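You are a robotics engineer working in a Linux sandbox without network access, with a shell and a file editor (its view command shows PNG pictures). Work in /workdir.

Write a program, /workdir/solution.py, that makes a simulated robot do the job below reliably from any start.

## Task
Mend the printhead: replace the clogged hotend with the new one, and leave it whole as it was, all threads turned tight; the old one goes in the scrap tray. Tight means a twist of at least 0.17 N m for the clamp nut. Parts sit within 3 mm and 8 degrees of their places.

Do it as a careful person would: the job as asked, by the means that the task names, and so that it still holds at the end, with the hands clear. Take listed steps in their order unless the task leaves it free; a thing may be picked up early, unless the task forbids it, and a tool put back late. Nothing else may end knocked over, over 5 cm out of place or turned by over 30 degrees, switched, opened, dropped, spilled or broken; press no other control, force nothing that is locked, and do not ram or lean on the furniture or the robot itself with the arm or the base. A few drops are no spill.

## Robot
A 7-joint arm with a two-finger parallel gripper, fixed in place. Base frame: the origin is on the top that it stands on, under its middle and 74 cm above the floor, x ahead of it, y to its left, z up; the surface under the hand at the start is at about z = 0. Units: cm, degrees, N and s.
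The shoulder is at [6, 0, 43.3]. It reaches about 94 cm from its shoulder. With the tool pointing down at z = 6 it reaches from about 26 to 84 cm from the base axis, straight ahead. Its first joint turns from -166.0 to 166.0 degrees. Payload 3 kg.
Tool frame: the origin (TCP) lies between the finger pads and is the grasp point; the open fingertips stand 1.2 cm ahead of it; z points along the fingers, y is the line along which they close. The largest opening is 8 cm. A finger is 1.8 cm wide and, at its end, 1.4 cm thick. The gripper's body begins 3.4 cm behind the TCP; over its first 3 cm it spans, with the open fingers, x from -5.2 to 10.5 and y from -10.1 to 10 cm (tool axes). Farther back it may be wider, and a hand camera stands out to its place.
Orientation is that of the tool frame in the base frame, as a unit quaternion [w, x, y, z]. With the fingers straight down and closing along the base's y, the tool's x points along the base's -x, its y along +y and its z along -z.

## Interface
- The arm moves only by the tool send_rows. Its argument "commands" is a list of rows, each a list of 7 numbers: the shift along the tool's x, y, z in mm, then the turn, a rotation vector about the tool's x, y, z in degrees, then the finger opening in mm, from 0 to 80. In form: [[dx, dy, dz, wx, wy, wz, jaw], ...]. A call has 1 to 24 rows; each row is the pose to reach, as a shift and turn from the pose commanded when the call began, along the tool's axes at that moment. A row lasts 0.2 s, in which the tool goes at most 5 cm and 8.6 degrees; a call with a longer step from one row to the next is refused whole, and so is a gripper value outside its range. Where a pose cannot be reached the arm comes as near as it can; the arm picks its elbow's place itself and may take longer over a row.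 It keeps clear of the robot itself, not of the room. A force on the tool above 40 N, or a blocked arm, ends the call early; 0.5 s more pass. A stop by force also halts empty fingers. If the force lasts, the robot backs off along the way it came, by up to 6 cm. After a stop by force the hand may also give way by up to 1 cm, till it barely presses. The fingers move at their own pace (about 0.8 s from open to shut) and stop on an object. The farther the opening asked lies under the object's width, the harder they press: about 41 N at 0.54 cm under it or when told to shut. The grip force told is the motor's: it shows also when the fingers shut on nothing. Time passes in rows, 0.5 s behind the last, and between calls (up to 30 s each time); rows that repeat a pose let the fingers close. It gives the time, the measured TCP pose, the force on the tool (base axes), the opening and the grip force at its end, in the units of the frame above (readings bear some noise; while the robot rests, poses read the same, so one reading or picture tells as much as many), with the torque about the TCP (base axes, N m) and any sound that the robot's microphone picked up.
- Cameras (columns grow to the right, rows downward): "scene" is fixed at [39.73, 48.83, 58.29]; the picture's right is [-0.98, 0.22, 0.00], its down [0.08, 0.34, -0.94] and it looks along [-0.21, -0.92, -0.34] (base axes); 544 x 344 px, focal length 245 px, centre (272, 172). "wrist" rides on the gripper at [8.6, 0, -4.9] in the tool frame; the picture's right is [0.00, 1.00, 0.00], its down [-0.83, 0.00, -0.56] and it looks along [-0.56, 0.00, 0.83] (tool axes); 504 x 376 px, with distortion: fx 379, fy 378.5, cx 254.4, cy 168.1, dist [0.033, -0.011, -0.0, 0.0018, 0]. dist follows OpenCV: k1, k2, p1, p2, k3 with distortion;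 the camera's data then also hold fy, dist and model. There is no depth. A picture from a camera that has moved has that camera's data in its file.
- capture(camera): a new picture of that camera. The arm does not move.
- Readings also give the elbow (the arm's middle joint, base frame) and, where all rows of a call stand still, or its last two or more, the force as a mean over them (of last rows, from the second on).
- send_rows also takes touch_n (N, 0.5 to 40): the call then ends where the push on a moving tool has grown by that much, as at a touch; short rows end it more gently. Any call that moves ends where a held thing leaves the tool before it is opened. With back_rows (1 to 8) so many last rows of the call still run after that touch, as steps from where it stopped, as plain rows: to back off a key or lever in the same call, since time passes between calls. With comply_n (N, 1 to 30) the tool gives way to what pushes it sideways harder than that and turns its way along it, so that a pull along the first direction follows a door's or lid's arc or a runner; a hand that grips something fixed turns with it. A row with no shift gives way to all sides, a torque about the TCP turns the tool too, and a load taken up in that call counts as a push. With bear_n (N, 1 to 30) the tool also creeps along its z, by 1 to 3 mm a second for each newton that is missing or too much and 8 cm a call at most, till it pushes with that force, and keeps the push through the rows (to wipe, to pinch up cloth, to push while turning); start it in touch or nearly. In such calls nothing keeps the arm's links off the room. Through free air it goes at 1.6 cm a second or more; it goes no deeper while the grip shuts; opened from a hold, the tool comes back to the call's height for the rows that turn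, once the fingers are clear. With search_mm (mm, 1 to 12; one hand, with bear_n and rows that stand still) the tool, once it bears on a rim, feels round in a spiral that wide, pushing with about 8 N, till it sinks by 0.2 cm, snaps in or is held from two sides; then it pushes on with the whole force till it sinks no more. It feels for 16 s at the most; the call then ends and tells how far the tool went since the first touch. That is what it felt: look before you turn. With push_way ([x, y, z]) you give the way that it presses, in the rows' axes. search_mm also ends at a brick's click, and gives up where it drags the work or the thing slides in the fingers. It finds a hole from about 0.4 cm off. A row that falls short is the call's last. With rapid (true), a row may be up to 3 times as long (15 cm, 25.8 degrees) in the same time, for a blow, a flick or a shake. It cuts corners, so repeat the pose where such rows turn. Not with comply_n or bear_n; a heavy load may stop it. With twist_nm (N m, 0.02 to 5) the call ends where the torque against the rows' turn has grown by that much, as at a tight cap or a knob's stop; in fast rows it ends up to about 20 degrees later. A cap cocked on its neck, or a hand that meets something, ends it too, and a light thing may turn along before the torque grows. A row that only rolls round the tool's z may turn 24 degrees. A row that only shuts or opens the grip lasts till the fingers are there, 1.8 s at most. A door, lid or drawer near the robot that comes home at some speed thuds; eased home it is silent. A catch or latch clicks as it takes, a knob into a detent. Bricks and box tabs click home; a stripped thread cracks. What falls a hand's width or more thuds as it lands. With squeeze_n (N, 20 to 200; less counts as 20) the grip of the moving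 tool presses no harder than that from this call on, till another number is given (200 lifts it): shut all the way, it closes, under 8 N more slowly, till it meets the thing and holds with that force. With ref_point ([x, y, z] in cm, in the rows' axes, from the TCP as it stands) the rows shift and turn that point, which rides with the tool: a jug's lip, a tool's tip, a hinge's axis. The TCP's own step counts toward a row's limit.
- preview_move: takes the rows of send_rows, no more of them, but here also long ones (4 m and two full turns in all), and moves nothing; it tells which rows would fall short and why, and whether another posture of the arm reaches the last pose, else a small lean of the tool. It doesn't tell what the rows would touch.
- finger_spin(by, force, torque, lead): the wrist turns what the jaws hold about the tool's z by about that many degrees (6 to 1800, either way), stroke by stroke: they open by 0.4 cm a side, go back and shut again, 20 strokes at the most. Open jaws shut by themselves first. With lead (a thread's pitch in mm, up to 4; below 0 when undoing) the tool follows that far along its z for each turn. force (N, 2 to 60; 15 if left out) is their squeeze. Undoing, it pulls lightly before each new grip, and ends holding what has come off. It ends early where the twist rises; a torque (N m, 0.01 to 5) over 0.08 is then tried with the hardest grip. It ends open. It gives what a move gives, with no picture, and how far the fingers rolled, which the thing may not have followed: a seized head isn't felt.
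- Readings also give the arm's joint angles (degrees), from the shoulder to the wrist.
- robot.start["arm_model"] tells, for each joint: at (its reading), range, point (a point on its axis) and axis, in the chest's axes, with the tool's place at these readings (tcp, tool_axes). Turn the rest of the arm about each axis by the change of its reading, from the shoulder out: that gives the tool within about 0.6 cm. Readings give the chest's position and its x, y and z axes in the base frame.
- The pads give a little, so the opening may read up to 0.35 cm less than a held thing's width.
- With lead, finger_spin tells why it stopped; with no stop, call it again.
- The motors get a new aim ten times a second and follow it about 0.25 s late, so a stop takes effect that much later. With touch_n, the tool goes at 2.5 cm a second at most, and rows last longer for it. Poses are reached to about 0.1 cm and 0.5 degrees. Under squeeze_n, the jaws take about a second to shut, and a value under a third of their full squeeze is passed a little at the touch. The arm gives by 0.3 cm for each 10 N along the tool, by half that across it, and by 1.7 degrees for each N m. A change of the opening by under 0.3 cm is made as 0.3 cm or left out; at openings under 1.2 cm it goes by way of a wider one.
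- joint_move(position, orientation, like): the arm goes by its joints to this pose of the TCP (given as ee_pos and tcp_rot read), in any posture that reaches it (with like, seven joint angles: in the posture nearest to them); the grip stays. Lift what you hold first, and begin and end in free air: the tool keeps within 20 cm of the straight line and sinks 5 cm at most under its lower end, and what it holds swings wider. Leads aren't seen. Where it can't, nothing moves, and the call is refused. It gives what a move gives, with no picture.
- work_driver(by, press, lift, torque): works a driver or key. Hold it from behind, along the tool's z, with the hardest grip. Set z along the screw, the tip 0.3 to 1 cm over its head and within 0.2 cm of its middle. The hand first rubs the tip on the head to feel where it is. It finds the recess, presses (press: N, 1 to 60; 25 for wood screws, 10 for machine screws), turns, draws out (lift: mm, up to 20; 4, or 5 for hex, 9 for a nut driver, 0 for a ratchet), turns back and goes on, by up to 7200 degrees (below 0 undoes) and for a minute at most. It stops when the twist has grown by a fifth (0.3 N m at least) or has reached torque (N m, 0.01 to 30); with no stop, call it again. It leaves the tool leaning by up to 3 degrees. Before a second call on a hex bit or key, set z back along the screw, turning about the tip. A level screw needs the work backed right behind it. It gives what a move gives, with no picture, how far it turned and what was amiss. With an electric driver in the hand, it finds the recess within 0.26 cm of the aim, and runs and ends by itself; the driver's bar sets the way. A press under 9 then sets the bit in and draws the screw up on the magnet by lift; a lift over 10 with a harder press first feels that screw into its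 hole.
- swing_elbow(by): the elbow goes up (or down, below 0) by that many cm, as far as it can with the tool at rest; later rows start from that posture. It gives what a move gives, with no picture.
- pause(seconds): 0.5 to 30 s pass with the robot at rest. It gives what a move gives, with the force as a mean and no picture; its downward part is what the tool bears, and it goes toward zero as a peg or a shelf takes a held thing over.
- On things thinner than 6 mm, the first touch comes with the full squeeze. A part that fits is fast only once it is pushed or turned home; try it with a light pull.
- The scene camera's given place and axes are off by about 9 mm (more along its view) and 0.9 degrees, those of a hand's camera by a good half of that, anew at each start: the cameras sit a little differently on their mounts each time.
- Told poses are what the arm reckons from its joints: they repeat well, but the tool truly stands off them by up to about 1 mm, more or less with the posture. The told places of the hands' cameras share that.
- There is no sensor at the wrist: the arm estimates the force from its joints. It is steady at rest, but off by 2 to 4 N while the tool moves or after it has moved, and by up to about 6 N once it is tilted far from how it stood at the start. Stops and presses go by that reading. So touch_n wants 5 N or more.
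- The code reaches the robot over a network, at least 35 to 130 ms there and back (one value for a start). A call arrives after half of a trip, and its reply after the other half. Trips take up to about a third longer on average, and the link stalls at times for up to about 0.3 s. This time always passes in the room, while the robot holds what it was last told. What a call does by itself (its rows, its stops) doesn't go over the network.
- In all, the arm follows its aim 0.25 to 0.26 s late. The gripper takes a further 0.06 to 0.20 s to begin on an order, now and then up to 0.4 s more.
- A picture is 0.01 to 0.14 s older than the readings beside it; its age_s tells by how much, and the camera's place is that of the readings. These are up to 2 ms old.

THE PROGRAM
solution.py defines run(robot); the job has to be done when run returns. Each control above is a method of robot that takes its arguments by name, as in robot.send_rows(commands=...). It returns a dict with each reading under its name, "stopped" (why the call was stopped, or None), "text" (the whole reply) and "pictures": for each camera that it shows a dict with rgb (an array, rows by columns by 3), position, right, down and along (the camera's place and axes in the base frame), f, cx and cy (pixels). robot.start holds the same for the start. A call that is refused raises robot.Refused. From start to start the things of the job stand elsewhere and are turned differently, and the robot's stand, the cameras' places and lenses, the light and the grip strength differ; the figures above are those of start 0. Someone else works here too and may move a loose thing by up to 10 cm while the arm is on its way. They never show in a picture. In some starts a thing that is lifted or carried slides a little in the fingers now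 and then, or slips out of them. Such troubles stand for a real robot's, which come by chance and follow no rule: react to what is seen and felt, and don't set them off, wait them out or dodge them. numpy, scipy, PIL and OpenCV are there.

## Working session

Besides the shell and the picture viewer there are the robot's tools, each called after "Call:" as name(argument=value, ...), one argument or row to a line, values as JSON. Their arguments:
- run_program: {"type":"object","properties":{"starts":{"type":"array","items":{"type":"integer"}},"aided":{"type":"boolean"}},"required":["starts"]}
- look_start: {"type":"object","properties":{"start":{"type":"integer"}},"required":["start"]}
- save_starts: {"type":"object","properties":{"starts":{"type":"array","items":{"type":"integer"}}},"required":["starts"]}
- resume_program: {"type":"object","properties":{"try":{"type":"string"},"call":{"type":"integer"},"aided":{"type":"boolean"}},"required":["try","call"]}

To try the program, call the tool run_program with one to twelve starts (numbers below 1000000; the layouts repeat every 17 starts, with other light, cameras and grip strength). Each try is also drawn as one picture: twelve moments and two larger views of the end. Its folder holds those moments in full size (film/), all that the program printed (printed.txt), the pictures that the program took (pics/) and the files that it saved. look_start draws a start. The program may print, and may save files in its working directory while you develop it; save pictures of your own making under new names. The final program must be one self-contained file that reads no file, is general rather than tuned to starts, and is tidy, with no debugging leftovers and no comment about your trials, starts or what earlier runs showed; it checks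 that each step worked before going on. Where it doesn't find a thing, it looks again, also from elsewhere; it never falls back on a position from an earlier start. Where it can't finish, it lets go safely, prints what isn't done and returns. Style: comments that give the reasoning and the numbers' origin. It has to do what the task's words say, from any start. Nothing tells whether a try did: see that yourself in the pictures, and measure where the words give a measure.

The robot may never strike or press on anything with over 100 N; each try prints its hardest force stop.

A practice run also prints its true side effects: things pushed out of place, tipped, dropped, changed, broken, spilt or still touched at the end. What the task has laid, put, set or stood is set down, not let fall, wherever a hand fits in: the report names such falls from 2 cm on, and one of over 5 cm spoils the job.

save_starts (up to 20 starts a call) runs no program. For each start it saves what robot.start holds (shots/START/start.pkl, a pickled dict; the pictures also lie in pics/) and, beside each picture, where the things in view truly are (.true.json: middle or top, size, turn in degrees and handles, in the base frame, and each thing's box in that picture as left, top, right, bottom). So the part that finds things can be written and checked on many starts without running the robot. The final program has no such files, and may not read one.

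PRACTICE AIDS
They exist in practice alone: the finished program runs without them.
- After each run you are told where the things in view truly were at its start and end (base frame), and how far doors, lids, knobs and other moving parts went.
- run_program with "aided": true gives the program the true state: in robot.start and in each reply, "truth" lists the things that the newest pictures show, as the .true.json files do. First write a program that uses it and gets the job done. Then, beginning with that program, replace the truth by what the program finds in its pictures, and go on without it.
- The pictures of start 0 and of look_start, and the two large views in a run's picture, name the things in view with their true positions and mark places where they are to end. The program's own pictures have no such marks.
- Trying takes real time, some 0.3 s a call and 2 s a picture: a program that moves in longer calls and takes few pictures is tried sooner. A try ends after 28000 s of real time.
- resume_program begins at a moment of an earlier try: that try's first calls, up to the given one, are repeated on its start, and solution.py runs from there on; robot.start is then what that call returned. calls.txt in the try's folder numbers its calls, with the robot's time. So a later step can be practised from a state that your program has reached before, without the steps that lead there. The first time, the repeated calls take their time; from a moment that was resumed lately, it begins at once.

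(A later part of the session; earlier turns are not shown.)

```bash
cd /workdir/dev && cat p3_view.py
```

```text
# ---------------------------------------------------------------- pictures


class Mount:
    """A camera's pose on what carries it, and how unsure that is (shift in cm, turn in degrees)."""

    def __init__(self, frame, doubt=np.zeros(6)):
        self.frame, self.doubt = frame, np.asarray(doubt, float)


def camera_pose(picture):
    axes = np.column_stack([picture["right"], picture["down"], picture["along"]])
    return pose(picture["position"], Rotation.from_matrix(axes).as_rotvec(degrees=True))


def thinned(index, most):
    return index if len(index) <= most else np.random.default_rng(0).choice(index, most, replace=False)


def blurred(mask, width):
    return cv2.blur(mask.astype(np.float32), (int(width) + 1,) * 2)


def wider_than(mask, width):
    """The part of a mask that a disc of this width can cover from within."""
    def depth(mask):
        return cv2.distanceTransform(np.uint8(mask), cv2.DIST_L2, 5)

    return depth(depth(mask) < width / 2) < width / 2 + 2


def colour_classes(rgb):
    """Masks of the colours that the things have.

    Hue and saturation are used, since shade and brightness vary widely; the bounds lie about midway
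    between the things' own values. Black is told against the bench, which fills most of a picture.
    """
    smooth = cv2.GaussianBlur(rgb.astype(np.float32) / 255, (0, 0), 1.0)
    hue, rich, light = cv2.split(cv2.cvtColor(smooth, cv2.COLOR_RGB2HSV))
    blue = (hue > 185) & (hue < 240)
    bench = blue & (rich > 0.16) & (rich < 0.62)
    usual = np.median(light[bench]) if bench.any() else np.median(light)
    hue = wrap(hue)
    return {"bench": bench & (light > 0.3 * usual),
            "sock": blue & (rich > 0.6),
            "orange": (hue > 12) & (hue < 30) & (rich > 0.55),
            "brass": (hue > 30) & (hue < 65) & (rich > 0.4),
            "red": (np.abs(hue) < 12) & (rich > 0.4),
            "grey": (rich < 0.25) & (light > 0.35 * usual),
            "burnt": ~blue & (rich < 0.6),
            "black": (light < 0.65 * usual) & (rich < 0.45)}


class View:
    """One picture, with where it was taken from."""

    def __init__(self, picture, carrier, mount, opening=None):
        self.carrier, self.mount = carrier, mount
        self.fingers = [] if opening is None else [(fingers(opening), carrier)]
        self.focal = np.array([picture["f"], picture.get("fy") or picture["f"]], float)
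        self.centre = np.array([picture["cx"], picture["cy"]], float)
        self.dist = np.zeros(5) if picture.get("dist") is None else np.asarray(picture["dist"], float)
        self.size = np.array(picture["rgb"].shape[1::-1])
        self.colours = colour_classes(picture["rgb"])
        # The square root evens out the grain, and the edges' contrast, between light and shade.
        self.tones = cv2.GaussianBlur(16 * np.sqrt(picture["rgb"].astype(np.float32)), (0, 0), 0.7)

    @property
    def camera(self):
        return self.carrier @ self.mount.frame

    def project(self, points, margin=0):
        """The points' pixels, and which of them lie in the picture."""
        local = carry(inv(self.camera), points)
        ahead = local[..., 2] > 1
        x, y = (np.clip(local[..., k] / np.where(ahead, local[..., 2], 1), -2, 2) for k in (0, 1))
        k1, k2, p1, p2, k3 = self.dist
        r2 = np.minimum(x * x + y * y, 2)  # Far outside the picture the polynomial would fold back.
        gain = 1 + r2 * (k1 + r2 * (k2 + r2 * k3))
        pixels = np.stack([x * gain + 2 * p1 * x * y + p2 * (r2 + 2 * x * x),
                           y * gain + 2 * p2 * x * y + p1 * (r2 + 2 * y * y)], -1) * self.focal + self.centre
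        return pixels, ahead & np.all((pixels >= margin) & (pixels <= self.size - 1 - margin), -1)

    def scale(self, points):
        """Pixels per cm, about where these points are."""
        return self.focal[0] / np.median(norm(points - self.camera[:3, 3]))

    def read(self, image, pixels):
        column, row = (np.clip(np.rint(pixels[..., k]), 0, self.size[k] - 1).astype(int) for k in (0, 1))
        return image[row, column]

    def shows(self, points, screens):
        """Which points are in the picture and behind neither a finger nor one of the (shape, place) screens."""
        shown = self.project(points, margin=4)[1]
        for shape, place in list(screens) + self.fingers:
            shown[shown] = ~shape.hides(place, points[shown], self.camera[:3, 3])
        return shown

    def edges_of(self, shape, place, screens, most=2000):
        """The indices of the shape's edge points that should show: its outline and its creases."""
        sight = unit(carry(inv(place), self.camera[:3, 3]) - shape.points)
        one, other = (sight * shape.one).sum(1), (sight * shape.other).sum(1)
        # Marks on a face that is seen edge-on would merely borrow the outline.
        index = thinned(np.flatnonzero((one * other < 0) | (shape.crease & (one + other > 0.3))), most)
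        return index[self.shows(carry(place, shape.points[index]), [(shape, place), *screens])]

    def skin_of(self, shape, place, screens, most=2000):
        sight = carry(inv(place), self.camera[:3, 3]) - shape.skin
        index = thinned(np.flatnonzero((unit(sight) * shape.skin_normals).sum(1) > 0.15), most)
        return index[self.shows(carry(place, shape.skin[index]), [(shape, place), *screens])]

    def trace(self, shape, place, index):
        """Pixels of these edge points, and the edges' normals in the picture."""
        pixels = self.project(carry(place, shape.points[index]))[0]
        way = unit(self.project(carry(place, shape.points[index] + 0.01 * shape.ways[index]))[0] - pixels)
        return pixels, np.stack([-way[..., 1], way[..., 0]], -1)

    def nearest_edges(self, pixels, normals, reach):
        """How far along each normal the picture has an edge (px), and how clear that is (0 to 1)."""
        steps = np.arange(-reach - 1, reach + 1.01, 0.5)
        line = pixels[:, None] + normals[:, None] * steps[:, None]
        along = np.c_[normals[:, 1], -normals[:, 0]][:, None]
        # Three lines side by side: an edge that runs the expected way adds up, grain and knurls don't.
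        tones = sum(cv2.remap(self.tones, (line + k * along).astype(np.float32), None, cv2.INTER_LINEAR,
                              borderMode=cv2.BORDER_REPLICATE) for k in (-1.2, 0, 1.2)) / 3
        slope, steps = norm(tones[:, 2:] - tones[:, :-2]), steps[1:-1]
        inner = slope[:, 1:-1]
        peak = (inner >= slope[:, :-2]) & (inner > slope[:, 2:])
        merit = np.where(peak, np.minimum(inner, 30) * np.exp(-0.5 * (steps[1:-1] / reach) ** 2), 0)
        row, best = np.arange(len(pixels)), merit.argmax(1) + 1
        before, at, after = (slope[row, best + k] for k in (-1, 0, 1))
        offset = steps[best] + np.clip(0.25 * (before - after) / np.minimum(before - 2 * at + after, -1e-6), -1, 1)
        # Grain makes slopes of up to 4 tones a pixel; 20 is a plain edge.
        return offset, np.where(merit.max(1) > 0, np.clip((at - 4) / 16, 0, 1), 0)

    def support(self, shape, place, screens):
        """For each edge point that should show, how well it does (0 to 1); and the points' weights."""
        index = self.edges_of(shape, place, screens)
        if len(index) < 15:
            return np.zeros(1), np.ones(1)
        offset, clear = self.nearest_edges(*self.trace(shape, place, index), 3)
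        return np.minimum(2 * clear, 1) * np.exp(-0.5 * (offset / 1.2) ** 2), shape.weights[index]

    def scorer(self, shape, screens, blur):
        """A function that scores a thing, turned one way, at many spots near each other: the same edges show at all.

        The edges' directions are kept as a blurred field of (cos 2a, sin 2a), in which clutter cancels out.
        """
        gx, gy = (cv2.Sobel(self.tones, cv2.CV_32F, *order, scale=0.125) for order in ((1, 0), (0, 1)))
        field = np.dstack([(gx * gx - gy * gy).sum(2), 2 * (gx * gy).sum(2)])
        field = blur * cv2.GaussianBlur(field / (norm(field)[..., None] + 60), (0, 0), blur)
        colours = {name: cv2.GaussianBlur(self.colours[name].astype(np.float32), (0, 0), blur / 2)
                   for name in np.unique(shape.skin_colours)}

        def score(spots, turned):
            place = pose(np.median(spots, axis=0)) @ turned
            edges, skin = self.edges_of(shape, place, screens, 200), self.skin_of(shape, place, screens, 120)
            if len(edges) < 20 or len(skin) < 8:
                return np.zeros(len(spots))
            nx, ny = self.trace(shape, place, edges)[1].T
            found = self.read(field, self.project(spots[:, None] + carry(turned, shape.points[edges]))[0])
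            total = (found * np.c_[nx * nx - ny * ny, 2 * nx * ny]).sum((1, 2)) / max(len(edges), 50)
            pixels = self.project(spots[:, None] + carry(turned, shape.skin[skin]))[0]
            for name, mask in colours.items():
                own = shape.skin_colours[skin] == name
                total += self.read(mask, pixels[:, own]).sum(1) / max(own.sum(), 1) / len(colours)
            return total

        return score

    def expected(self, screens):
        """For each colour, where these things should show it. The higher solid is drawn over the lower one."""
        solids = [(carry(place, solid.corners), solid.colour) for shape, place in screens for solid in shape.solids]
        names, image = [None, *self.colours], np.full(self.size[::-1], 255, np.uint8)
        for corners, colour in sorted(solids, key=lambda solid: solid[0][:, 2].max()):
            pixels, inside = self.project(corners)
            if inside.any():
                cv2.fillConvexPoly(image, cv2.convexHull(np.rint(pixels).astype(np.int32)), names.index(colour))
        return {name: blurred(image == k, 4) > 0 for k, name in enumerate(names)}

    def discount(self, screens, size):
        """Prepares the search for a part of this size (px), and marks as strange what might be it.

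        Colours that the known things explain count half. What is wider than the part, like the leaflet with its
        drawings, doesn't count at all.
        """
        expected = self.expected([*screens, *self.fingers])
        plain = self.colours["bench"] | self.colours["orange"] | self.colours["red"]
        known = np.any([expected[name] & mask for name, mask in self.colours.items()], axis=0)
        known |= expected[None] | expected["black"]  # Steel and the cover's sheen come in many shades.
        sheet = wider_than(~wider_than(known | self.colours["bench"], 12), size)
        self.strange = cv2.medianBlur(np.uint8(~(plain | known | sheet)), 5)
        for name in ("grey", "burnt", "black"):
            self.colours[name] = self.colours[name] * np.where(known, 0.5, 1) * (name == "black" or ~plain)
        self.colours = {name: mask if name == "bench" else mask * ~sheet for name, mask in self.colours.items()}


def fit(views, shape, place, doubt, screens=(), reaches=(6, 4, 2.5, 1.5), calibrate=False):
    """Moves a shape till its edges lie on those in the pictures; returns the new place.

    `doubt` tells how far the place may be off, as shift and turn in the shape's own axes (0 holds it).
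    Edges are looked for within each of the `reaches` (px) in turn. With `calibrate` the camera's mount is
    moved too. The steps are Gauss-Newton's, with little weight on stray matches.
    """
    mount = views[0].mount
    doubt = np.r_[doubt, mount.doubt if calibrate else np.zeros(6)]
    free = doubt > 0
    stiffness, gone = np.diag(doubt[free] ** -2.0), np.zeros(free.sum())
    for reach in reaches:
        slopes, offsets, weights = [], [], []
        for view in views:
            index = view.edges_of(shape, place, screens)
            if len(index) < 6:
                continue
            pixels, normals = view.trace(shape, place, index)
            offset, clear = view.nearest_edges(pixels, normals, reach)
            to_camera = inv(view.camera) @ place
            seen = carry(to_camera, shape.points[index])
            pull = normals * view.focal / seen[:, 2:]
            pull = np.c_[pull, -(pull * seen[:, :2]).sum(1) / seen[:, 2]]
            own = pull @ to_camera[:3, :3]
            slopes.append(np.c_[own, np.radians(np.cross(shape.points[index], own)),
                                -pull, -np.radians(np.cross(seen, pull))][:, free])
            offsets.append(offset)
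            weights.append(0.3 * clear * shape.weights[index])  # Neighbours err alike, so each is good to 2 px only.
        if not slopes:
            break
        slope, offset, weight = np.vstack(slopes), np.concatenate(offsets), np.concatenate(weights)
        step = np.zeros(len(gone))
        for slack in (1.0, 0.6, 0.35, 0.35, 0.35, 0.35):
            trust = weight / (1 + ((offset - slope @ step) / (slack * reach)) ** 2)
            step = np.linalg.solve(slope.T @ (slope * trust[:, None]) + stiffness,
                                   slope.T @ (trust * offset) - stiffness @ gone)
        gone += step
        change = np.zeros(12)
        change[free] = step
        place = place @ pose(change[:3], change[3:6])
        mount.frame = mount.frame @ pose(change[6:9], change[9:])
    return place


def agreement(view, shape, place, screens=()):
    """How well the picture bears a thing out, from 0 to 1: the shares of its edges and of its colours found."""
    support, weights = view.support(shape, place, screens)
    index = view.skin_of(shape, place, screens)
    pixels, names = view.project(carry(place, shape.skin[index]))[0], shape.skin_colours[index]
    shares = [view.read(view.colours[name], pixels[names == name]).mean() for name in np.unique(names)]
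    return np.average(support, weights=weights), np.mean(shares) if shares else 0.0


def sunk(shape, place, screens):
    """The share of a thing's edges that would lie over 3 mm deep in the bench or in other things."""
    points = carry(place, shape.points[::3])
    return np.mean(np.max([-points[:, 2], *(other.depth(at, points) for other, at in screens)], axis=0) > 0.3)


def evidence(views, shape, place, screens, trust):
    """The edge points found, less a little for those missed. Unlike a share, it grows with each feature that shows."""
    supports = (view.support(shape, place, screens) for view in views)
    return sum((trust * support - 0.15) @ weights for support, weights in supports)


def grid(middle, radius, step):
    """Spots on the bench within a radius of a point, and their indices on a square grid."""
    count = int(radius / step)
    cells = np.mgrid[-count:count + 1, -count:count + 1].reshape(2, -1).T
    cells = cells[norm(cells) <= count + 0.5]
    return np.c_[middle[:2] + cells * step, np.zeros(len(cells))], cells + count


def level(points):
    return np.zeros(points.shape[:-1])


def search(views, shape, middle, radius, turns, screens=(), ground=level):
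    """Likely places of a thing that rests on the ground within a radius of a point, in one of these turns.

    A grid of places is scored by colours and by the edges' directions; the eight best are returned. The grid's
    step is a sixteenth of the thing's size, from where `fit` finds the rest of the way.
    """
    step = shape.size / 16
    spots, cells = grid(middle, radius, step)
    centres, scorers, hits = spots + UP * (ground(spots) + shape.middle[2])[:, None], [], np.zeros(len(spots))
    for view in views:
        pixels, keep = view.project(centres)
        if keep.any():
            scale = view.scale(centres[keep])
            scorers.append(view.scorer(shape, screens, max(1.0, 0.5 * step * scale)))
            for name in np.unique(shape.skin_colours):  # Only spots with all of the thing's colours nearby are scored.
                keep &= view.read(blurred(view.colours[name], 0.8 * shape.size * scale), pixels) > 0.008
            hits += keep
    keep = hits >= max(len(scorers) - 1, 1)
    tiles, spots, scored = cells[keep] // 12, spots[keep], []
    for tile, turn in product(np.unique(tiles, axis=0), turns):
        turned = turn @ pose(-shape.middle)
        group = spots[(tiles == tile).all(1)]
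        outline = carry(turned, shape.points[thinned(np.arange(len(shape.points)), 150)])
        group[:, 2] = (ground(group[:, None] + outline) - outline[:, 2]).max(1)
        score = sum(scorer(group, turned) for scorer in scorers)
        scored += [(-score[k], pose(group[k]) @ turned) for k in np.argsort(-score)[:2] if score[k] > 0]
    best = []
    for place in ranked(scored):
        if len(best) < 8 and all(norm(carry(place, shape.middle) - carry(other, shape.middle)) > 2.5 * step
                                 or norm(turn_of(inv(other) @ place)) > 25 for other in best):
            best.append(place)
    return best


def strange_spots(views, shape, middle, radius, ground):
    """The two spots where all views best show something of about the thing's size that the known things don't explain."""
    spots, _ = grid(middle, radius, shape.size / 16)
    spots[:, 2] = ground(spots) + shape.middle[2]
    score = np.zeros(len(spots))
    for view in views:
        pixels, inside = view.project(spots)
        size = shape.size * view.scale(middle)
        score += inside * view.read(blurred(view.strange, size / 2) - 2 * blurred(view.strange, 2 * size), pixels)
    for _ in range(2):
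        if score.max() > 0.2:
            yield (spot := spots[score.argmax()])
            score[norm((spots - spot)[:, :2]) < shape.size / 2] = 0


def best_fit(views, shape, guesses, doubt, screens=(), reaches=(8, 5, 3, 2, 1.5)):
    """The (merit, place) of the best fit from these guesses; the merit runs from 0 to 1.

    A fit can stick at a neighbouring edge, so the best one is tried again from around where it ended.
    """
    def judged(guess, reaches):
        place = fit(views, shape, guess, doubt, screens, reaches)
        edges, colours = np.array([agreement(view, shape, place, screens) for view in views]).T
        possible = max(1 - 4 * sunk(shape, place, screens), 0) if screens else 1
        return possible * np.mean(edges * (0.2 + 0.8 * colours)), place

    best = max((judged(guess, reaches) for guess in guesses), key=lambda entry: entry[0], default=(0.0, None))
    if best[0] < 0.1:
        return best
    nudge = np.minimum(doubt, [0.2, 0.3, 0.2, 5, 5, 5])  # A hotend's fins repeat every 0.32 cm along y.
    for _ in range(3):
        moves = [sign * nudge * axis for axis in np.eye(6)[nudge > 0.1] for sign in (-1, 1)]
        other = max((judged(best[1] @ pose(move[:3], move[3:]), (4, 2.5, 1.5, 1.5)) for move in moves),
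                    key=lambda entry: entry[0], default=best)
        if other[0] < best[0] + 0.01:
            break
        best = other
    return best
```

```bash
cd /workdir/dev && cat p4_arm.py p5_bench.py
```

```text
# --------------------------------------------------------------------- arm

DOWN = pose(turn=(180, 0, 0))  # The fingers straight down, the tool's x along the base's x.
SHOULDER = np.array([6.0, 0.0, 43.3])
WRIST = 26  # How far the wrist lies behind the tool's origin.
TOUCH = 6  # N. The force reading is off by up to 4 N in motion, so a touch can't be told by less.


class Trouble(Exception):
    """A step did not work."""


class OutOfReach(Trouble):
    """The arm came only part of the way."""


class Slipped(Trouble):
    """The held thing is no longer between the fingers."""


def azimuth(point):
    return np.degrees(np.arctan2(point[1] - SHOULDER[1], point[0] - SHOULDER[0]))


def split(tool):
    """A tool pose as its heading (about the vertical) and the tilt that is left, a rotation vector."""
    _, _, z, w = Rotation.from_matrix((tool @ DOWN)[:3, :3]).as_quat()
    heading = np.degrees(2 * np.arctan2(z, w))
    return heading, turn_of(upright(yaw=-heading) @ tool @ DOWN)


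def wrist_roll(tool):
    """How far the last joint is from the middle of its range (-45, give or take 164) for a tool that points down."""
    return wrap(225 + azimuth(tool[:3, 3]) - split(tool)[0])


def reachable(tool, spare=0.0):
    """Pointing down, the arm reaches from 26 cm off the base's axis to 78 cm off the shoulder's.

    The outer bound is set by the wrist, so a lean gains reach. This is a rough test; the preview has the last word.
    """
    wrist = carry(tool, (0, 0, -WRIST))
    return (norm(tool[:2, 3]) > 27 + spare and norm((wrist - SHOULDER)[:2]) < 75 - spare
            and abs(wrist_roll(tool)) < 158 - spare)


class Arm:
    """Moves in base axes. Every call is reckoned from the measured pose, so errors don't add up."""

    def __init__(self, robot):
        self.robot = robot
        self.width = None  # Of the held thing.
        self.heard = ""  # All sounds since this was last emptied.
        self.jaw = float(np.clip(robot.start["opening"], 0, 8))
        self.note(robot.start)

    def note(self, reply):
        x, y, z, w = np.roll(reply["tcp_rot"], -1)
        self.pose = pose(reply["ee_pos"], Rotation.from_quat([x, y, z, w]).as_rotvec(degrees=True))
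        self.push = reply["contact_force"][2]  # How hard the tool bears down.
        self.opening = reply["opening"]
        _, _, upper_arm, _, forearm, _, roll = reply["joint angles"]
        self.twist, self.roll = abs(upper_arm), roll + 45
        self.tangled = self.twist > 85 or abs(forearm) > 100  # In the plain posture both are near 0.
        self.stopped = reply["stopped"] or ""
        self.heard += str(reply.get("heard") or "")
        if self.width and (self.opening < self.width - 0.5 or "left the tool" in self.stopped):
            self.width = None
            raise Slipped("it slipped out of the fingers")
        return reply

    def way_to(self, goal, count):
        """Evenly spaced poses up to the goal, round the shoulder, with the last joint kept within its range."""
        def polar(tool, roll):
            turn, (heading, tilt) = azimuth(tool[:3, 3]), split(tool)
            tilt = carry(upright(yaw=heading - turn), tilt)  # As the arm sees it: an outward lean stays outward.
            return np.r_[norm((tool[:3, 3] - SHOULDER)[:2]), turn, tool[2, 3], 225 - roll, tilt]

        start = polar(self.pose, self.roll + wrap(wrist_roll(self.pose) - self.roll))
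        end = polar(goal, wrist_roll(goal))
        if abs(wrap(end[3] - start[3])) < 10:  # A small turn is never made the long way round.
            end[3] = start[3] + wrap(end[3] - start[3])
        return [upright(*SHOULDER[:2], 0, turn) @ pose((out, 0, z), tilt) @ upright(yaw=spin) @ DOWN
                for out, turn, z, spin, *tilt in np.linspace(start, end, count + 1)[1:]]

    def rows(self, origin, way):
        rows, last = [], np.zeros(3)
        for row in inv(origin) @ way:
            turn = turn_of(row)
            last = min(turn, turn - 360 * unit(turn), key=lambda choice: norm(choice - last))  # Goes on past 180.
            rows.append([float(v) for v in (*(10 * row[:3, 3]), *last, 10 * self.jaw)])
        return rows

    def can_reach(self, tool):
        """Asks the robot whether it could come down to this pose from above."""
        way = [*self.way_to(raised(tool, 4), 10), tool]
        return "fall short" not in self.robot.preview_move(commands=self.rows(self.pose, way))["text"]

    def swing(self, goal):
        """Goes by the joints, high in the air, into the plain posture: the first joint faces the tool.

        In rows the arm may twist its upper arm instead, until it meets its own body or a joint's end.
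        """
        count = int(abs(azimuth(goal[:3, 3]) - azimuth(self.pose[:3, 3])) / 35) + 1  # Keeps the arc near its chord.
        for tool in self.way_to(goal, count):
            like = [float(azimuth(tool[:3, 3])), 10, 0, 125, 0, 45, float(wrist_roll(tool) - 45)]
            try:
                self.note(self.robot.joint_move(position=tool[:3, 3].tolist(), like=like, orientation=np.roll(
                    Rotation.from_matrix(tool[:3, :3]).as_quat(), 1).tolist()))
            except self.robot.Refused:
                self.go(self.way_to(tool, 12))

    def raise_elbow(self):
        """Undoes the twist that the upper arm gathers as the hand turns, some 20 degrees a call."""
        before = 90  # From there on the elbow would rise on the wrong side.
        while 25 < self.twist < before - 5:
            before = self.twist
            self.note(self.robot.swing_elbow(by=10))

    def follow(self, way, step=3.0, **options):
        """Goes through these poses in rows of at most `step` cm and 8 degrees. True if nothing stopped it."""
        poses, last = [], self.pose
        for tool in way:
            change = inv(last) @ tool
            count = int(max(norm(change[:3, 3]) / step, norm(turn_of(change)) / 8)) + 1
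            poses += [last @ pose(change[:3, 3] * k / count, turn_of(change) * k / count) for k in range(1, count + 1)]
            last = tool
        poses.append(last)  # One row at rest lets the tool settle before it is read.
        origin = self.pose
        for first in range(0, len(poses), 22):  # So many rows stay under half a turn.
            part = poses[first:first + 22]
            self.note(self.robot.send_rows(commands=self.rows(origin, part), **options))
            if self.stopped:
                return False
            origin = part[-1]
        return True

    def go(self, way, step=3.0, **options):
        """Follows a way through free air and checks that the tool got there."""
        if not self.follow(way, step, **options):
            raise Trouble(f"the arm was stopped on its way ({self.stopped})")
        miss = inv(self.pose) @ way[-1]
        if norm(miss[:3, 3]) > 1 or norm(turn_of(miss)) > 4:
            raise OutOfReach("the arm can't reach where it should go")

    def shift(self, by, step=3.0, **options):
        return self.follow([pose(by) @ self.pose], step, **options)

    def feel(self, goal, step=0.2):
        """Goes slowly toward the goal until it touches; returns how far above the goal it ended."""
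        for _ in range(3):  # Near a joint's end a row may fall short, which ends the call without a touch.
            if not self.follow([goal], step, touch_n=TOUCH) or self.pose[2, 3] - goal[2, 3] < 0.15:
                break
        return self.pose[2, 3] - goal[2, 3]

    def feel_round(self):
        """Bears down lightly and feels round for the way in; the pictures leave an error of 1 mm or so."""
        self.note(self.robot.send_rows(commands=[[0, 0, 0, 0, 0, 0, 10 * self.jaw]] * 4, bear_n=7, search_mm=2.5))

    def set_jaw(self, opening):
        self.jaw = opening
        self.note(self.robot.send_rows(commands=[[0, 0, 0, 0, 0, 0, 10 * opening]], squeeze_n=200))

    def grip(self, width):
        """Shuts the fingers; true if they hold something of that width. The pads give by up to 0.35 cm."""
        self.set_jaw(0.0)
        self.width = width if width - 0.45 < self.opening < width + 0.3 else None
        return self.width is not None

    def release(self, opening):
        self.width = None
        self.set_jaw(opening)

    def spin(self, **options):
        """finger_spin; returns how far the fingers rolled."""
        self.width = None
        reply = self.note(self.robot.finger_spin(**options))
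        self.jaw = float(np.clip(self.opening, 0, 8))
        return abs(reply["fingers rolled"])


# ------------------------------------------------------------------- bench


def slab(x0, x1, y0, y1, z):
    x, y = np.meshgrid(*(np.linspace(a, b, int(abs(b - a) / 0.7) + 2) for a, b in ((x0, x1), (y0, y1))))
    return np.c_[x.ravel(), y.ravel(), np.full(x.size, z)]


# In the tool's frame: the undersides of the gripper's body and of the camera's bracket, the backs of both, and the
# wrist behind them. The sizes given for the gripper were refined by touching the bench with a leaning hand.
BODY = np.vstack([slab(-3.3, 3.3, -10.1, 10.1, -3.4), slab(-5.2, 9.4, -5, 5, -4.4), slab(10.4, 10.9, -5, 5, -6.1),
                  slab(-4.5, 4.5, -10.1, 10.1, -6.4)[::3], *(np.c_[ring(7), np.full(28, z)] for z in range(-12, -29, -4))])


def fingertips(opening):
    """Points on the fingers' ends and up their corners."""
    gap = opening / 2
    return np.vstack([slab(-0.9, 0.9, s * gap, s * (gap + thick), z)
                      for s in BOTH for z, thick in ((1.2, 1.4), (0.2, 1.7), (-1, 2.2), (-2.2, 2.4))])


class Bench:
    """What stands where: the places of the job's things, and a map of how high all else may reach."""

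    CELL, HALF = 0.125, 55  # The map's cell and half its width, in cm.
    UNSEEN = 30.0  # The height taken where no picture shows otherwise; the leaflet has 26.5 cm.

    def __init__(self, head):
        self.places = {HEAD: head, **{name: head @ SEATS[name] for name in (COVER, NUT, BAR, OLD)}}
        self.corner = head[:2, 3] - self.HALF
        self.others = np.full((2 * self.HALF,) * 2, self.UNSEEN, np.float32)

    def screens(self, *without):
        return [(SHAPES[name], place) for name, place in self.places.items() if name not in without]

    def carve(self, view):
        """Lowers the map: a line of sight that ends on bare bench or on a known thing runs through free air."""
        known = np.any(list(view.expected(self.screens()).values()), axis=0)
        free = cv2.medianBlur(np.uint8(view.colours["bench"] | (blurred(known, 8) > 0)), 7)
        free = cv2.morphologyEx(free, cv2.MORPH_OPEN, np.ones((15, 15), np.uint8)) > 0  # Drops blue in drawings.
        rows, columns = np.indices(self.others.shape)
        cells = np.dstack([columns + 0.5, rows + 0.5]) + self.corner
        for z in np.arange(0, self.UNSEEN, 1.5):
            pixels, inside = view.project(np.dstack([cells, np.full(rows.shape, z)]))
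            self.others[inside & view.read(free, pixels) & (self.others > z)] = z

    def heights(self, *without):
        """A finer map, of how high the known things reach, all but these."""
        solids = [carry(place, solid.corners) for shape, place in self.screens(*without) for solid in shape.solids]
        heights = np.zeros((round(2 * self.HALF / self.CELL),) * 2, np.float32)
        for corners in sorted(solids, key=lambda corners: corners[:, 2].max()):
            outline = cv2.convexHull(((corners[:, :2] - self.corner) / self.CELL).astype(np.int32))
            cv2.fillConvexPoly(heights, outline, corners[:, 2].max())
        return heights

    def disc(self, radius):
        return cv2.getStructuringElement(cv2.MORPH_ELLIPSE, (2 * round(radius / self.CELL) + 1,) * 2)

    def relief(self, *without, margin=0.5):
        """The height of all but these things, known or not, spread sideways by the margin."""
        unknown = cv2.resize(self.others, None, fx=1 / self.CELL, fy=1 / self.CELL, interpolation=cv2.INTER_NEAREST)
        return cv2.dilate(np.maximum(self.heights(*without), unknown), self.disc(margin))

    def ground(self, name):
        """The height that a thing would come to rest on, as a function of points. A near miss of an edge counts."""
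        return partial(self.under, cv2.erode(self.heights(name), self.disc(0.4)))

    def under(self, heights, points):
        cells = np.clip((points[..., :2] - self.corner) / self.CELL, 0, len(heights) - 1).astype(int)
        return heights[cells[..., 1], cells[..., 0]]

    def room(self, relief, points):
        """How far the lowest of these points is above the relief."""
        return np.min(points[:, 2] - self.under(relief, points))
```

```bash
cd /workdir/dev && cat p6_job.py
```

```text
# --------------------------------------------------------------------- job


# A way to hold a thing: a frame at the spot between the pads (they close along its y), how far behind that spot the
# tool's origin stands, what the fingers then measure, the opening to come with, and how far the hand may lean.
Grip = namedtuple("Grip", "pinch back width jaw lean", defaults=[60])


def spun(yaws, tilts=((0, 0, 0),)):
    return [upright(yaw=yaw) @ pose(turn=tilt) for tilt in tilts for yaw in yaws]


class Part:
    """How a thing is recognised and handled.

    `grips` has the usual grip first. `yaws` are the turns that look different when it is upright, `tilts` lay it
    on its other faces, and `twins` are the turns that keep its outline. From `sure` on, a fit's merit counts. `toil`
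    is the work left if it rests on its end (x up or down), on its side (y) or on its top. At `entry` over its seat
    it can first touch the head; below `home` it is past all that it could perch on.
    """

    def __init__(self, grips, yaws, sure, tilts=(), twins=(), toil=(np.inf,) * 3, entry=0.0, home=0.3):
        self.grips, self.sure, self.toil, self.entry, self.home = grips, sure, toil, entry, home
        self.hold, self.jaw = grips[0].pinch @ upright(z=-grips[0].back), grips[0].jaw
        self.twins = [np.eye(4), *twins]
        self.upright = spun(yaws)
        self.flat = self.upright + spun(range(0, 180, 12), tilts)
        leans, ups = [], []  # Every way to lean on something, some 25 degrees apart.
        for by, about in product(range(0, 181, 22), range(0, 360, 10)):
            lean = carry(upright(yaw=about), (by, 0, 0))
            if all(pose(turn=lean)[2, :3] @ up < 0.93 for up in ups):
                leans.append(lean)
                ups += [(pose(turn=lean) @ twin)[2, :3] for twin in self.twins]
        self.askew = spun(range(0, 360, 20), leans)


def turns_about(height, turns):
    return [pose((0, 0, height), turn) @ upright(z=-height) for turn in turns]


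def hotend(jaw, sure):
    return Part([Grip(upright(0, y, 1.1, -90) @ DOWN, 0.8, 2.08, jaw) for y in (0.4, 1.3, -1.96)], range(0, 360, 10), sure,
                twins=turns_about(1.1, [(0, 90, 0), (0, 180, 0), (0, -90, 0)]), entry=2.0)


# The fingertips reach 1.2 cm past the tool's origin; each usual grip leaves them 3 mm or more over what lies beneath.
# Hotends are held by the fins, with the nozzle toward the camera; the bar a little off its middle, clear of the stud.
# The further grips are for things that have fallen. To be turned over, the cover is held by a corner, where its
# walls are whole and the hand can swing round it, and the bar by its ends.
HALF_TURNS = 180 * np.eye(3)
PARTS = {
    COVER: Part([Grip(upright(0, 0, 3.9) @ DOWN, 0, 5.55, 7.4),
                 *(Grip(upright(s * 3.4, 0, z), 0.3, 5.55, 7.4) for s in BOTH for z in (1.2, 3.7)),
                 *(Grip(pose((s * 3.7, t * 1.8, 2.445), (90, 0, 0)), 0.3, 4.85, 7.0) for s in BOTH for t in BOTH)],
                range(0, 180, 10), 0.55, [(90, 0, 0), (180, 0, 0), (-90, 0, 0), (0, 90, 0), (0, -90, 0)],
                turns_about(2.445, HALF_TURNS), (10, 25, 25), entry=0.9),
    NUT: Part([Grip(upright(0, 0, 0.89) @ DOWN, 0.66, 2.42, 4.0), Grip(upright(0, 0, 1.2) @ DOWN, 0.9, 2.42, 3.4),
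               Grip(upright(0, 0, 0.15) @ DOWN, 0.98, 1.2, 2.2, lean=6)],
              [0], 0.38, [(0, 90, 0), (0, -90, 0), (180, 0, 0)],
              turns_about(0.89, HALF_TURNS[:1]), (10, np.inf, 25), entry=1.1, home=0.9),
    BAR: Part([Grip(upright(-0.5, 0, 0.7) @ DOWN, 0.8, 1.25, 3.0), Grip(upright(0, 0, 0.5, 90), 0.3, 6.7, 8.0),
               Grip(pose((0, 0, 0.5), (90, 0, 0)), 0.8, 1.0, 3.0), *(Grip(upright(s * 2.6, 0, 0.7), 0.8, 1.5, 3.0) for s in BOTH)],
              range(0, 180, 10), 0.45, [(90, 0, 0)], turns_about(0.5, HALF_TURNS),
              (np.inf, 25, 0), entry=2.1),
    OLD: hotend(3.6, 0.33),
    NEW: hotend(3.8, 0.36),
    TRAY: Part([Grip(DOWN, 0, 0, 0)], range(0, 180, 10), 0.5, twins=[upright(yaw=180)]),
}
ASKEW = np.array([1, 1, 1, 15, 15, 15.0])  # The doubt about a thing that may lie anyhow.


def lying(place):
    """The doubt about a thing that can only slide and turn on what it rests on, in its own axes."""
    up = np.abs(place[2, :3]).round()
    return np.r_[1 - up, 10 * up]


def foot(name, place):
    return carry(place, SHAPES[name].corners)[:, 2].min()


def standing(place):
    """Whether a thing is known to stand upright on the bench."""
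    return np.allclose(place[2], (0, 0, 1, 0))


def middle_of(name, place):
    return carry(place, SHAPES[name].middle)


def settled(name, place, ground):
    """The nearest way for a thing to lie flat, on the ground beneath it."""
    axis, middle = np.abs(place[2, :3]).argmax(), middle_of(name, place)
    turn = np.cross(place[:3, axis] * np.sign(place[2, axis]), UP)
    place = pose(middle, np.degrees(np.arcsin(norm(turn))) * unit(turn)) @ pose(-middle) @ place
    points = carry(place, SHAPES[name].points)
    return raised(place, (ground(points) - points[:, 2]).max())


def lookout(point, heading, height):
    """The tool pose at this height that shows the point just above the picture's middle, clear of the fingers.

    Where the wrist would be under 34 or over 72 cm from the shoulder, the hand leans so as to keep it there.
    """
    back = 0.5 * (height + 4.9 - point[2]) - 8.6  # The camera rides 8.6 cm out and 4.9 cm up, and looks inward.
    spot = carry(upright(*point[:2], height, heading), (back, 0, 0))
    roll, out = wrist_roll(upright(*spot, heading) @ DOWN), (spot - SHOULDER) * (1, 1, 0)
    lean = np.degrees(np.arctan2(np.clip(norm(out), 34, 72) - norm(out), height + WRIST - point[2]))
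    tool = (pose(point, lean * np.cross(UP, unit(out)))
            @ upright(*(spot - point), heading + roll - np.clip(roll, -150, 150)) @ DOWN)
    return raised(tool, height - tool[2, 3])


class Eyes:
    """Finds the things with the wrist camera, and moves the hand clear of them."""

    HIGH = 38  # From here on up the whole hand passes over the leaflet.

    def __init__(self, robot):
        self.robot, self.arm = robot, Arm(robot)
        self.mount = Mount(inv(self.arm.pose) @ camera_pose(robot.start["pictures"]["wrist"]), np.ones(6))
        self.bench, self.variety = None, cycle((0, 25, -25))
        self.held, self.in_hand = None, None

    @property
    def places(self):
        return self.bench.places

    @property
    def backward(self):
        """The way from the head to the leaflet, and on to the room's wall."""
        return self.places[HEAD][:3, 1]

    def near_wall(self, point):
        """The wall runs some 45 cm behind the head. The hand reaches 12 cm past the tool, and the wrist swings wider."""
        return (point - self.places[HEAD][:3, 3]) @ self.backward > 25

    def picture(self):
        picture = self.robot.capture(camera="wrist")["pictures"]["wrist"]
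        if self.held:
            self.places[self.held] = self.arm.pose @ self.in_hand
        return View(picture, self.arm.pose, self.mount, self.arm.opening)

    def look_at(self, point, heading, height):
        """A picture of a point from this height, or from as high and as near as the room and the arm allow."""
        relief, choices = self.bench.relief(self.held, margin=1.5), []
        for aside in (0, 2, 4):  # A step away from the leaflet may spare going high over it.
            goal = lookout(point - aside * self.backward, heading, height)
            rise = max(1.5 - self.bench.room(relief, carry(goal, self.bulk())), 0)
            choices.append((rise + aside, raised(goal, rise)))
        if self.arm.tangled and not self.held:
            self.untangle()
        with suppress(OutOfReach):
            self.travel(ranked(choices)[0])
        self.arm.raise_elbow()
        return self.picture()

    def untangle(self):
        """Regains the plain posture, high over the free front of the bench. 60 cm out, the upper arm leans forward."""
        front = azimuth(self.places[HEAD][:3, 3] - 25 * self.backward)
        high = upright(*SHOULDER[:2], 0, front) @ upright(60, 0, self.HIGH + 5, 180) @ DOWN
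        with suppress(OutOfReach):
            self.travel(high)
        if self.arm.pose[2, 3] > Bench.UNSEEN + 1.5:  # The joints' way may sag by 5 cm, down to the leaflet's height.
            with suppress(OutOfReach):
                self.arm.swing(high)

    def find_head(self):
        """The scene camera gives a hint; the wrist camera looks there, and then along the whole bench."""
        scene = self.robot.start["pictures"]["scene"]
        view = View(scene, camera_pose(scene), Mount(np.eye(4)))
        guesses = search([view], SHUT_HEAD, np.zeros(3), 88, spun(range(0, 360, 15)))
        _, hint = best_fit([view], SHUT_HEAD, guesses, [2, 2, 0, 0, 0, 10], reaches=(3, 2, 1.5))
        spots = [] if hint is None else [hint[:3, 3]]
        spots += [carry(upright(yaw=turn), (52, 0, 0)) for turn in range(-100, 101, 25)]
        self.arm.jaw = 8.0
        self.arm.shift(UP * (self.HIGH - self.arm.pose[2, 3]))
        for spot in spots:
            self.arm.swing(lookout(spot, azimuth(spot) + 180, self.HIGH))
            view = self.picture()
            guesses = search([view], SHUT_HEAD, spot, 40, spun(range(0, 360, 10)))
            merit, head = best_fit([view], SHUT_HEAD, guesses, [2, 2, 1.5, 1, 1, 10])
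            if merit > 0.5:  # The leaflet's drawings of the head reach 0.35.
                return upright(*head[:2, 3], 0, yaw_of(head))
        raise Trouble("the printhead is nowhere to be seen")

    def survey(self):
        """Finds the head, the camera's true place on the hand, the loose things and the free bench."""
        head, views = self.find_head(), []
        # Turning the hand swings the mount's error round with it, which sets it apart from the head's place.
        for spot, turn, height in (((8, -6), -90, self.HIGH), ((0, 1), -90, 20), ((0, 1), 0, 14), ((0, 1), 90, 20),
                                   ((0, -8), 90, self.HIGH), ((-10, -6), 0, self.HIGH)):
            self.arm.go(self.arm.way_to(lookout(carry(head, (*spot, 3)), yaw_of(head) + turn, height), 12))
            self.arm.raise_elbow()
            views.append(self.picture())
        self.bench = Bench(self.calibrate(views, head))
        for name in (NEW, TRAY):
            if not self.find(name, views, head[:3, 3], 45):
                self.look_around(name, head[:3, 3])
        for view in views:
            self.bench.carve(view)

    def calibrate(self, views, head):
        """Corrects the camera's mount, which is off by up to 1.5 cm, and returns the head's place."""
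        rows, seen, good = [], [], []
        for view in views:
            guesses = search([view], SHUT_HEAD, carry(head, SHUT_HEAD.middle), 5, spun([yaw_of(head)])) + [head]
            merit, place = best_fit([view], SHUT_HEAD, guesses, [2, 2, 2, 2, 2, 3], reaches=(20, 12, 8, 5, 3, 2))
            if merit > 0.5:  # Each view shows the head off its true place by the mount's shift.
                rows.append(np.c_[np.eye(3)[:, :2], -view.camera[:3, :3]])
                seen.append(place[:3, 3])
                good.append(view)
        if len(good) < 4:
            raise Trouble("too few pictures show the printhead clearly")
        x, y, *shift = np.linalg.lstsq(np.vstack(rows), np.concatenate(seen), rcond=None)[0]
        self.mount.frame = self.mount.frame @ pose(shift)
        return fit(good, SHUT_HEAD, upright(x, y, 0, yaw_of(head)), [1, 1, 0, 0, 0, 3],
                   reaches=(14, 10, 7, 5, 3, 2, 1.5, 1.5), calibrate=True)

    def find(self, name, views, middle, radius):
        """Searches the pictures for a thing that stands on the bench. All views that have the place in sight get a say."""
        shape, part, screens = SHAPES[name], PARTS[name], self.bench.screens(name)
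        found = []
        for view in views:
            guesses = search([view], shape, middle, radius, part.upright, screens)
            merit, place = best_fit([view], shape, guesses, lying(np.eye(4)), screens)
            if merit < part.sure:
                continue
            showing = [other for other in views
                       if other is view or other.shows(carry(place, shape.corners), screens).mean() > 0.9]
            merit, place = best_fit(showing, shape, [place], lying(place), screens)
            if merit > 0.9 * part.sure:  # What only one view shows may be a drawing on the leaflet, and counts less.
                found.append((-merit * len(showing) / (len(showing) + 0.5), place))
        if found:
            self.enter(name, ranked(found)[0])
        return bool(found)

    def enter(self, name, place, views=()):
        """Notes a thing's place, as the likeliest of its twins, each fitted both freely and lying flat.

        The details in the views count most, some 40 points for the cover's vents; a free fit gains about a seventh
        by its freedom alone. Next, a thing should be turned much as it was. Only the cover and the nut have a top.
        """
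        shape, was, screens = SHAPES[name], self.places.get(name, place), self.bench.screens(name)
        choices = [(1.0, place @ twin) for twin in PARTS[name].twins]
        if views:
            ground, refit = self.bench.ground(name), partial(fit, views, shape, screens=screens, reaches=(4, 3, 2, 1.5))
            free = [refit(twin, ASKEW / 2) for _, twin in choices]
            flat = [settled(name, twin, ground) for twin in free]
            choices = [(0.85, twin) for twin in free] + [(1.0, refit(twin, lying(twin))) for twin in flat]
        place = ranked((-evidence(views, shape, twin, screens, trust) - 4 * np.sum(was[:3, :3] * twin[:3, :3])
                        - 20 * twin[2, 2] * (name not in (COVER, NUT)), twin) for trust, twin in choices)[0]
        if name == NUT:  # It is round: its x is taken to lie along the head's, or to point up if it is on its rim.
            toward = place[:3, :3].T @ (UP if abs(place[2, 2]) < 0.9 else self.places[HEAD][:3, 0])
            place = place @ upright(yaw=np.degrees(np.arctan2(toward[1], toward[0])))
        if foot(name, place) < 0.2 and slant(place) < 6:
            place = upright(*place[:2, 3], 0, yaw_of(place))
        self.places[name] = place

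    def sweep(self, middle):
        """Pictures from high up, with the spots that they aim at: over the middle, then of the bench ever farther off."""
        spots = [carry(upright(*SHOULDER[:2], 0, turn), (out, 0, 0))
                 for turn in azimuth(self.places[HEAD][:3, 3]) + np.arange(-75, 76, 25) for out in (38, 66) if abs(turn) < 150]
        spots = ranked((norm(spot - middle), spot) for spot in spots if not self.near_wall(spot))
        for turn, spot in [(0, middle), (90, middle), *product([0], spots)]:
            yield self.look_at(spot * (1, 1, 0), azimuth(spot) + 180 + turn, self.HIGH - 5), spot * (1, 1, 0)

    def look_around(self, name, middle):
        for view, spot in self.sweep(middle):
            if self.find(name, [view], spot, 35):
                self.bench.carve(view)
                return
        raise Trouble(f"the {name} is nowhere to be seen")

    def make_out(self, name, views, spot, radius):
        """The (merit, place) of a part that may lie anyhow, on the bench or on other things."""
        shape, part, screens, ground = SHAPES[name], PARTS[name], self.bench.screens(name), self.bench.ground(name)
        for view in views:
            view.discount(screens, shape.size * view.scale(spot))
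        guesses = [self.places[name], self.places[HEAD] @ SEATS[name]]
        guesses += search(views, shape, spot, radius, part.flat, screens, ground)
        for where in strange_spots(views, shape, spot, radius + 2, ground):
            guesses += search(views, shape, where, shape.size / 3, part.askew, (), ground)
        _, place = best_fit(views, shape, guesses, ASKEW, screens)
        # A quarter or half turn changes the outline little, so the search may have mistaken one for the other.
        turns = turns_about(shape.middle[2], [*(90 * np.eye(3)[:2]), *(-90 * np.eye(3)[:2])]) + [np.eye(4)]
        return best_fit(views, shape, [place @ turn @ twin for turn in turns for twin in part.twins], ASKEW, screens)

    def inspect(self, name, spot, radius):
        """Looks near a spot for a part at any height and slant. One picture leaves its distance open; three settle it."""
        if self.near_wall(spot):
            return False
        self.arm.jaw = 8.0  # Wide open, the fingers hide least.
        heading = yaw_of(self.places[HEAD]) + next(self.variety)  # A second look is never the same as the first.
        views = [self.look_at(spot, heading + turn, spot[2] + 11 + 0.7 * radius) for turn in (-80, 0, 80)]
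        merit, place = self.make_out(name, views, spot, radius)
        if merit < 0.65 * PARTS[name].sure:  # One view in three may be blocked.
            return False
        self.enter(name, place, views)
        for view in views:
            self.bench.carve(view)
        return True

    def check_on(self, name):
        """Finds exactly how a part lies: where it is thought to be, else in ever wider rounds."""
        if not self.inspect(name, middle_of(name, self.places[name]), 3):
            self.find_fallen(name)

    def find_fallen(self, name):
        """Looks for a part closely below where it was last, then over the whole bench, for it may have rolled."""
        last = np.r_[self.places[name][:2, 3], 2]
        if self.inspect(name, last, 16) and self.inspect(name, middle_of(name, self.places[name]), 2):
            return
        for view, spot in self.sweep(last):
            merit, place = self.make_out(name, [view], spot, 35)
            if merit > 0.8 * PARTS[name].sure and self.inspect(name, middle_of(name, place), 3):
                return
        raise Trouble(f"the {name} is nowhere to be seen")

    def still_there(self, name, view, within):
        """Whether a thing on the bench lies that near to where it was thought to; its place is brought up to date."""
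        was = self.places[name]
        merit, place = best_fit([view], SHAPES[name], [was], lying(was) / 2, self.bench.screens(name))
        if merit < 0.75 * PARTS[name].sure:  # Where a thing is expected, less will do than in a search.
            return False
        self.enter(name, place)
        return norm((self.places[name] - was)[:3, 3]) < within

    def locate(self, name):
        """Looks from above at a thing that stands on the bench, until it is seen to stay in one place."""
        for _ in range(6):
            place = self.places[name]
            if not standing(place):
                return
            spot = middle_of(name, place)
            view = self.look_at(spot, split(place @ PARTS[name].hold)[0], spot[2] + 13)
            if self.still_there(name, view, 0.6):
                return
            if not self.find(name, [view], spot, 15):
                self.find_fallen(name)
                return
        raise Trouble(f"the {name} can't be made out for sure")

    def see_head(self, view):
        """Refits the head. The tool's own error changes with the arm's posture, so this is done at each seat."""
        screens = self.bench.screens(HEAD)
        head = fit([view], SHAPES[HEAD], self.places[HEAD], [0.2, 0.2, 0, 0, 0, 0.5], screens, (5, 3, 2, 1.5))
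        if agreement(view, SHAPES[HEAD], head, screens)[0] < 0.35:
            raise Trouble("the printhead doesn't look as it should")
        for name, seat in SEATS.items():
            if name in self.places and np.allclose(self.places[name], self.places[HEAD] @ seat):
                self.places[name] = head @ seat
        self.places[HEAD] = head

    def bulk(self):
        """Points on the hand and its load, in the tool's frame."""
        points = [BODY, fingertips(self.arm.jaw), fingertips(self.arm.opening)]
        if self.held:
            points += [carry(self.in_hand, SHAPES[self.held].corners), carry(self.in_hand, SHAPES[self.held].skin)]
        return np.vstack(points)

    def travel(self, goal):
        """Goes up, across and down to a pose, no higher than hand and load need to clear what is below."""
        if self.near_wall(goal[:3, 3]):
            raise OutOfReach("the hand would come too near the wall")
        arm, points = self.arm, self.bulk()
        turn = abs(wrist_roll(goal) - wrist_roll(arm.pose)) + 2 * norm(split(goal)[1] - split(arm.pose)[1])
        across = norm((goal - arm.pose)[:2, 3]) + turn / 8
        if across < 0.8:
            arm.go([goal], step=1.5)
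            return
        relief, count, choices = self.bench.relief(self.held, margin=1.0), int(across) + 1, []
        direct = [arm.pose, *arm.way_to(goal, count)]
        for bow in (0, 3, 6):  # A bow away from the leaflet may spare going high over it.
            way = [pose(-min(k, count - k, bow) * self.backward) @ tool for k, tool in enumerate(direct)]
            needs = np.array([tool[2, 3] + 0.7 - self.bench.room(relief, carry(tool, points)) for tool in way])
            if not bow or all(reachable(tool) for tool in way[1:-1]):
                choices.append((needs.max() + 1.5 * bow, (way, needs)))
        way, needs = ranked(choices)[0]
        if self.held:  # A load goes low, so that it can't fall far.
            ends = np.array([arm.pose[2, 3], goal[2, 3]])
            way = [raised(tool, ends.min() - tool[2, 3]) for tool in way]
            needs[[0, -1]] = np.maximum(needs[[0, -1]], ends)
        # The way is smoothed to slopes of 1 in 1, and stays level for 2 cm on both sides of a high spot.
        apart = np.abs(np.subtract.outer(np.arange(len(way)), np.arange(len(way))))
        heights = np.minimum((needs - np.maximum(apart - 2, 0)).max(1), self.HIGH)
        way = [raised(tool, max(height - tool[2, 3], 0)) for tool, height in zip(way, heights)]
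        wary = {"touch_n": 15} if needs.max() > Bench.UNSEEN else {}  # Over unseen ground: slowly, and only to a touch.
        arm.go(way[:-1:2] + [way[-1], goal], step=2.5, **wary)
```

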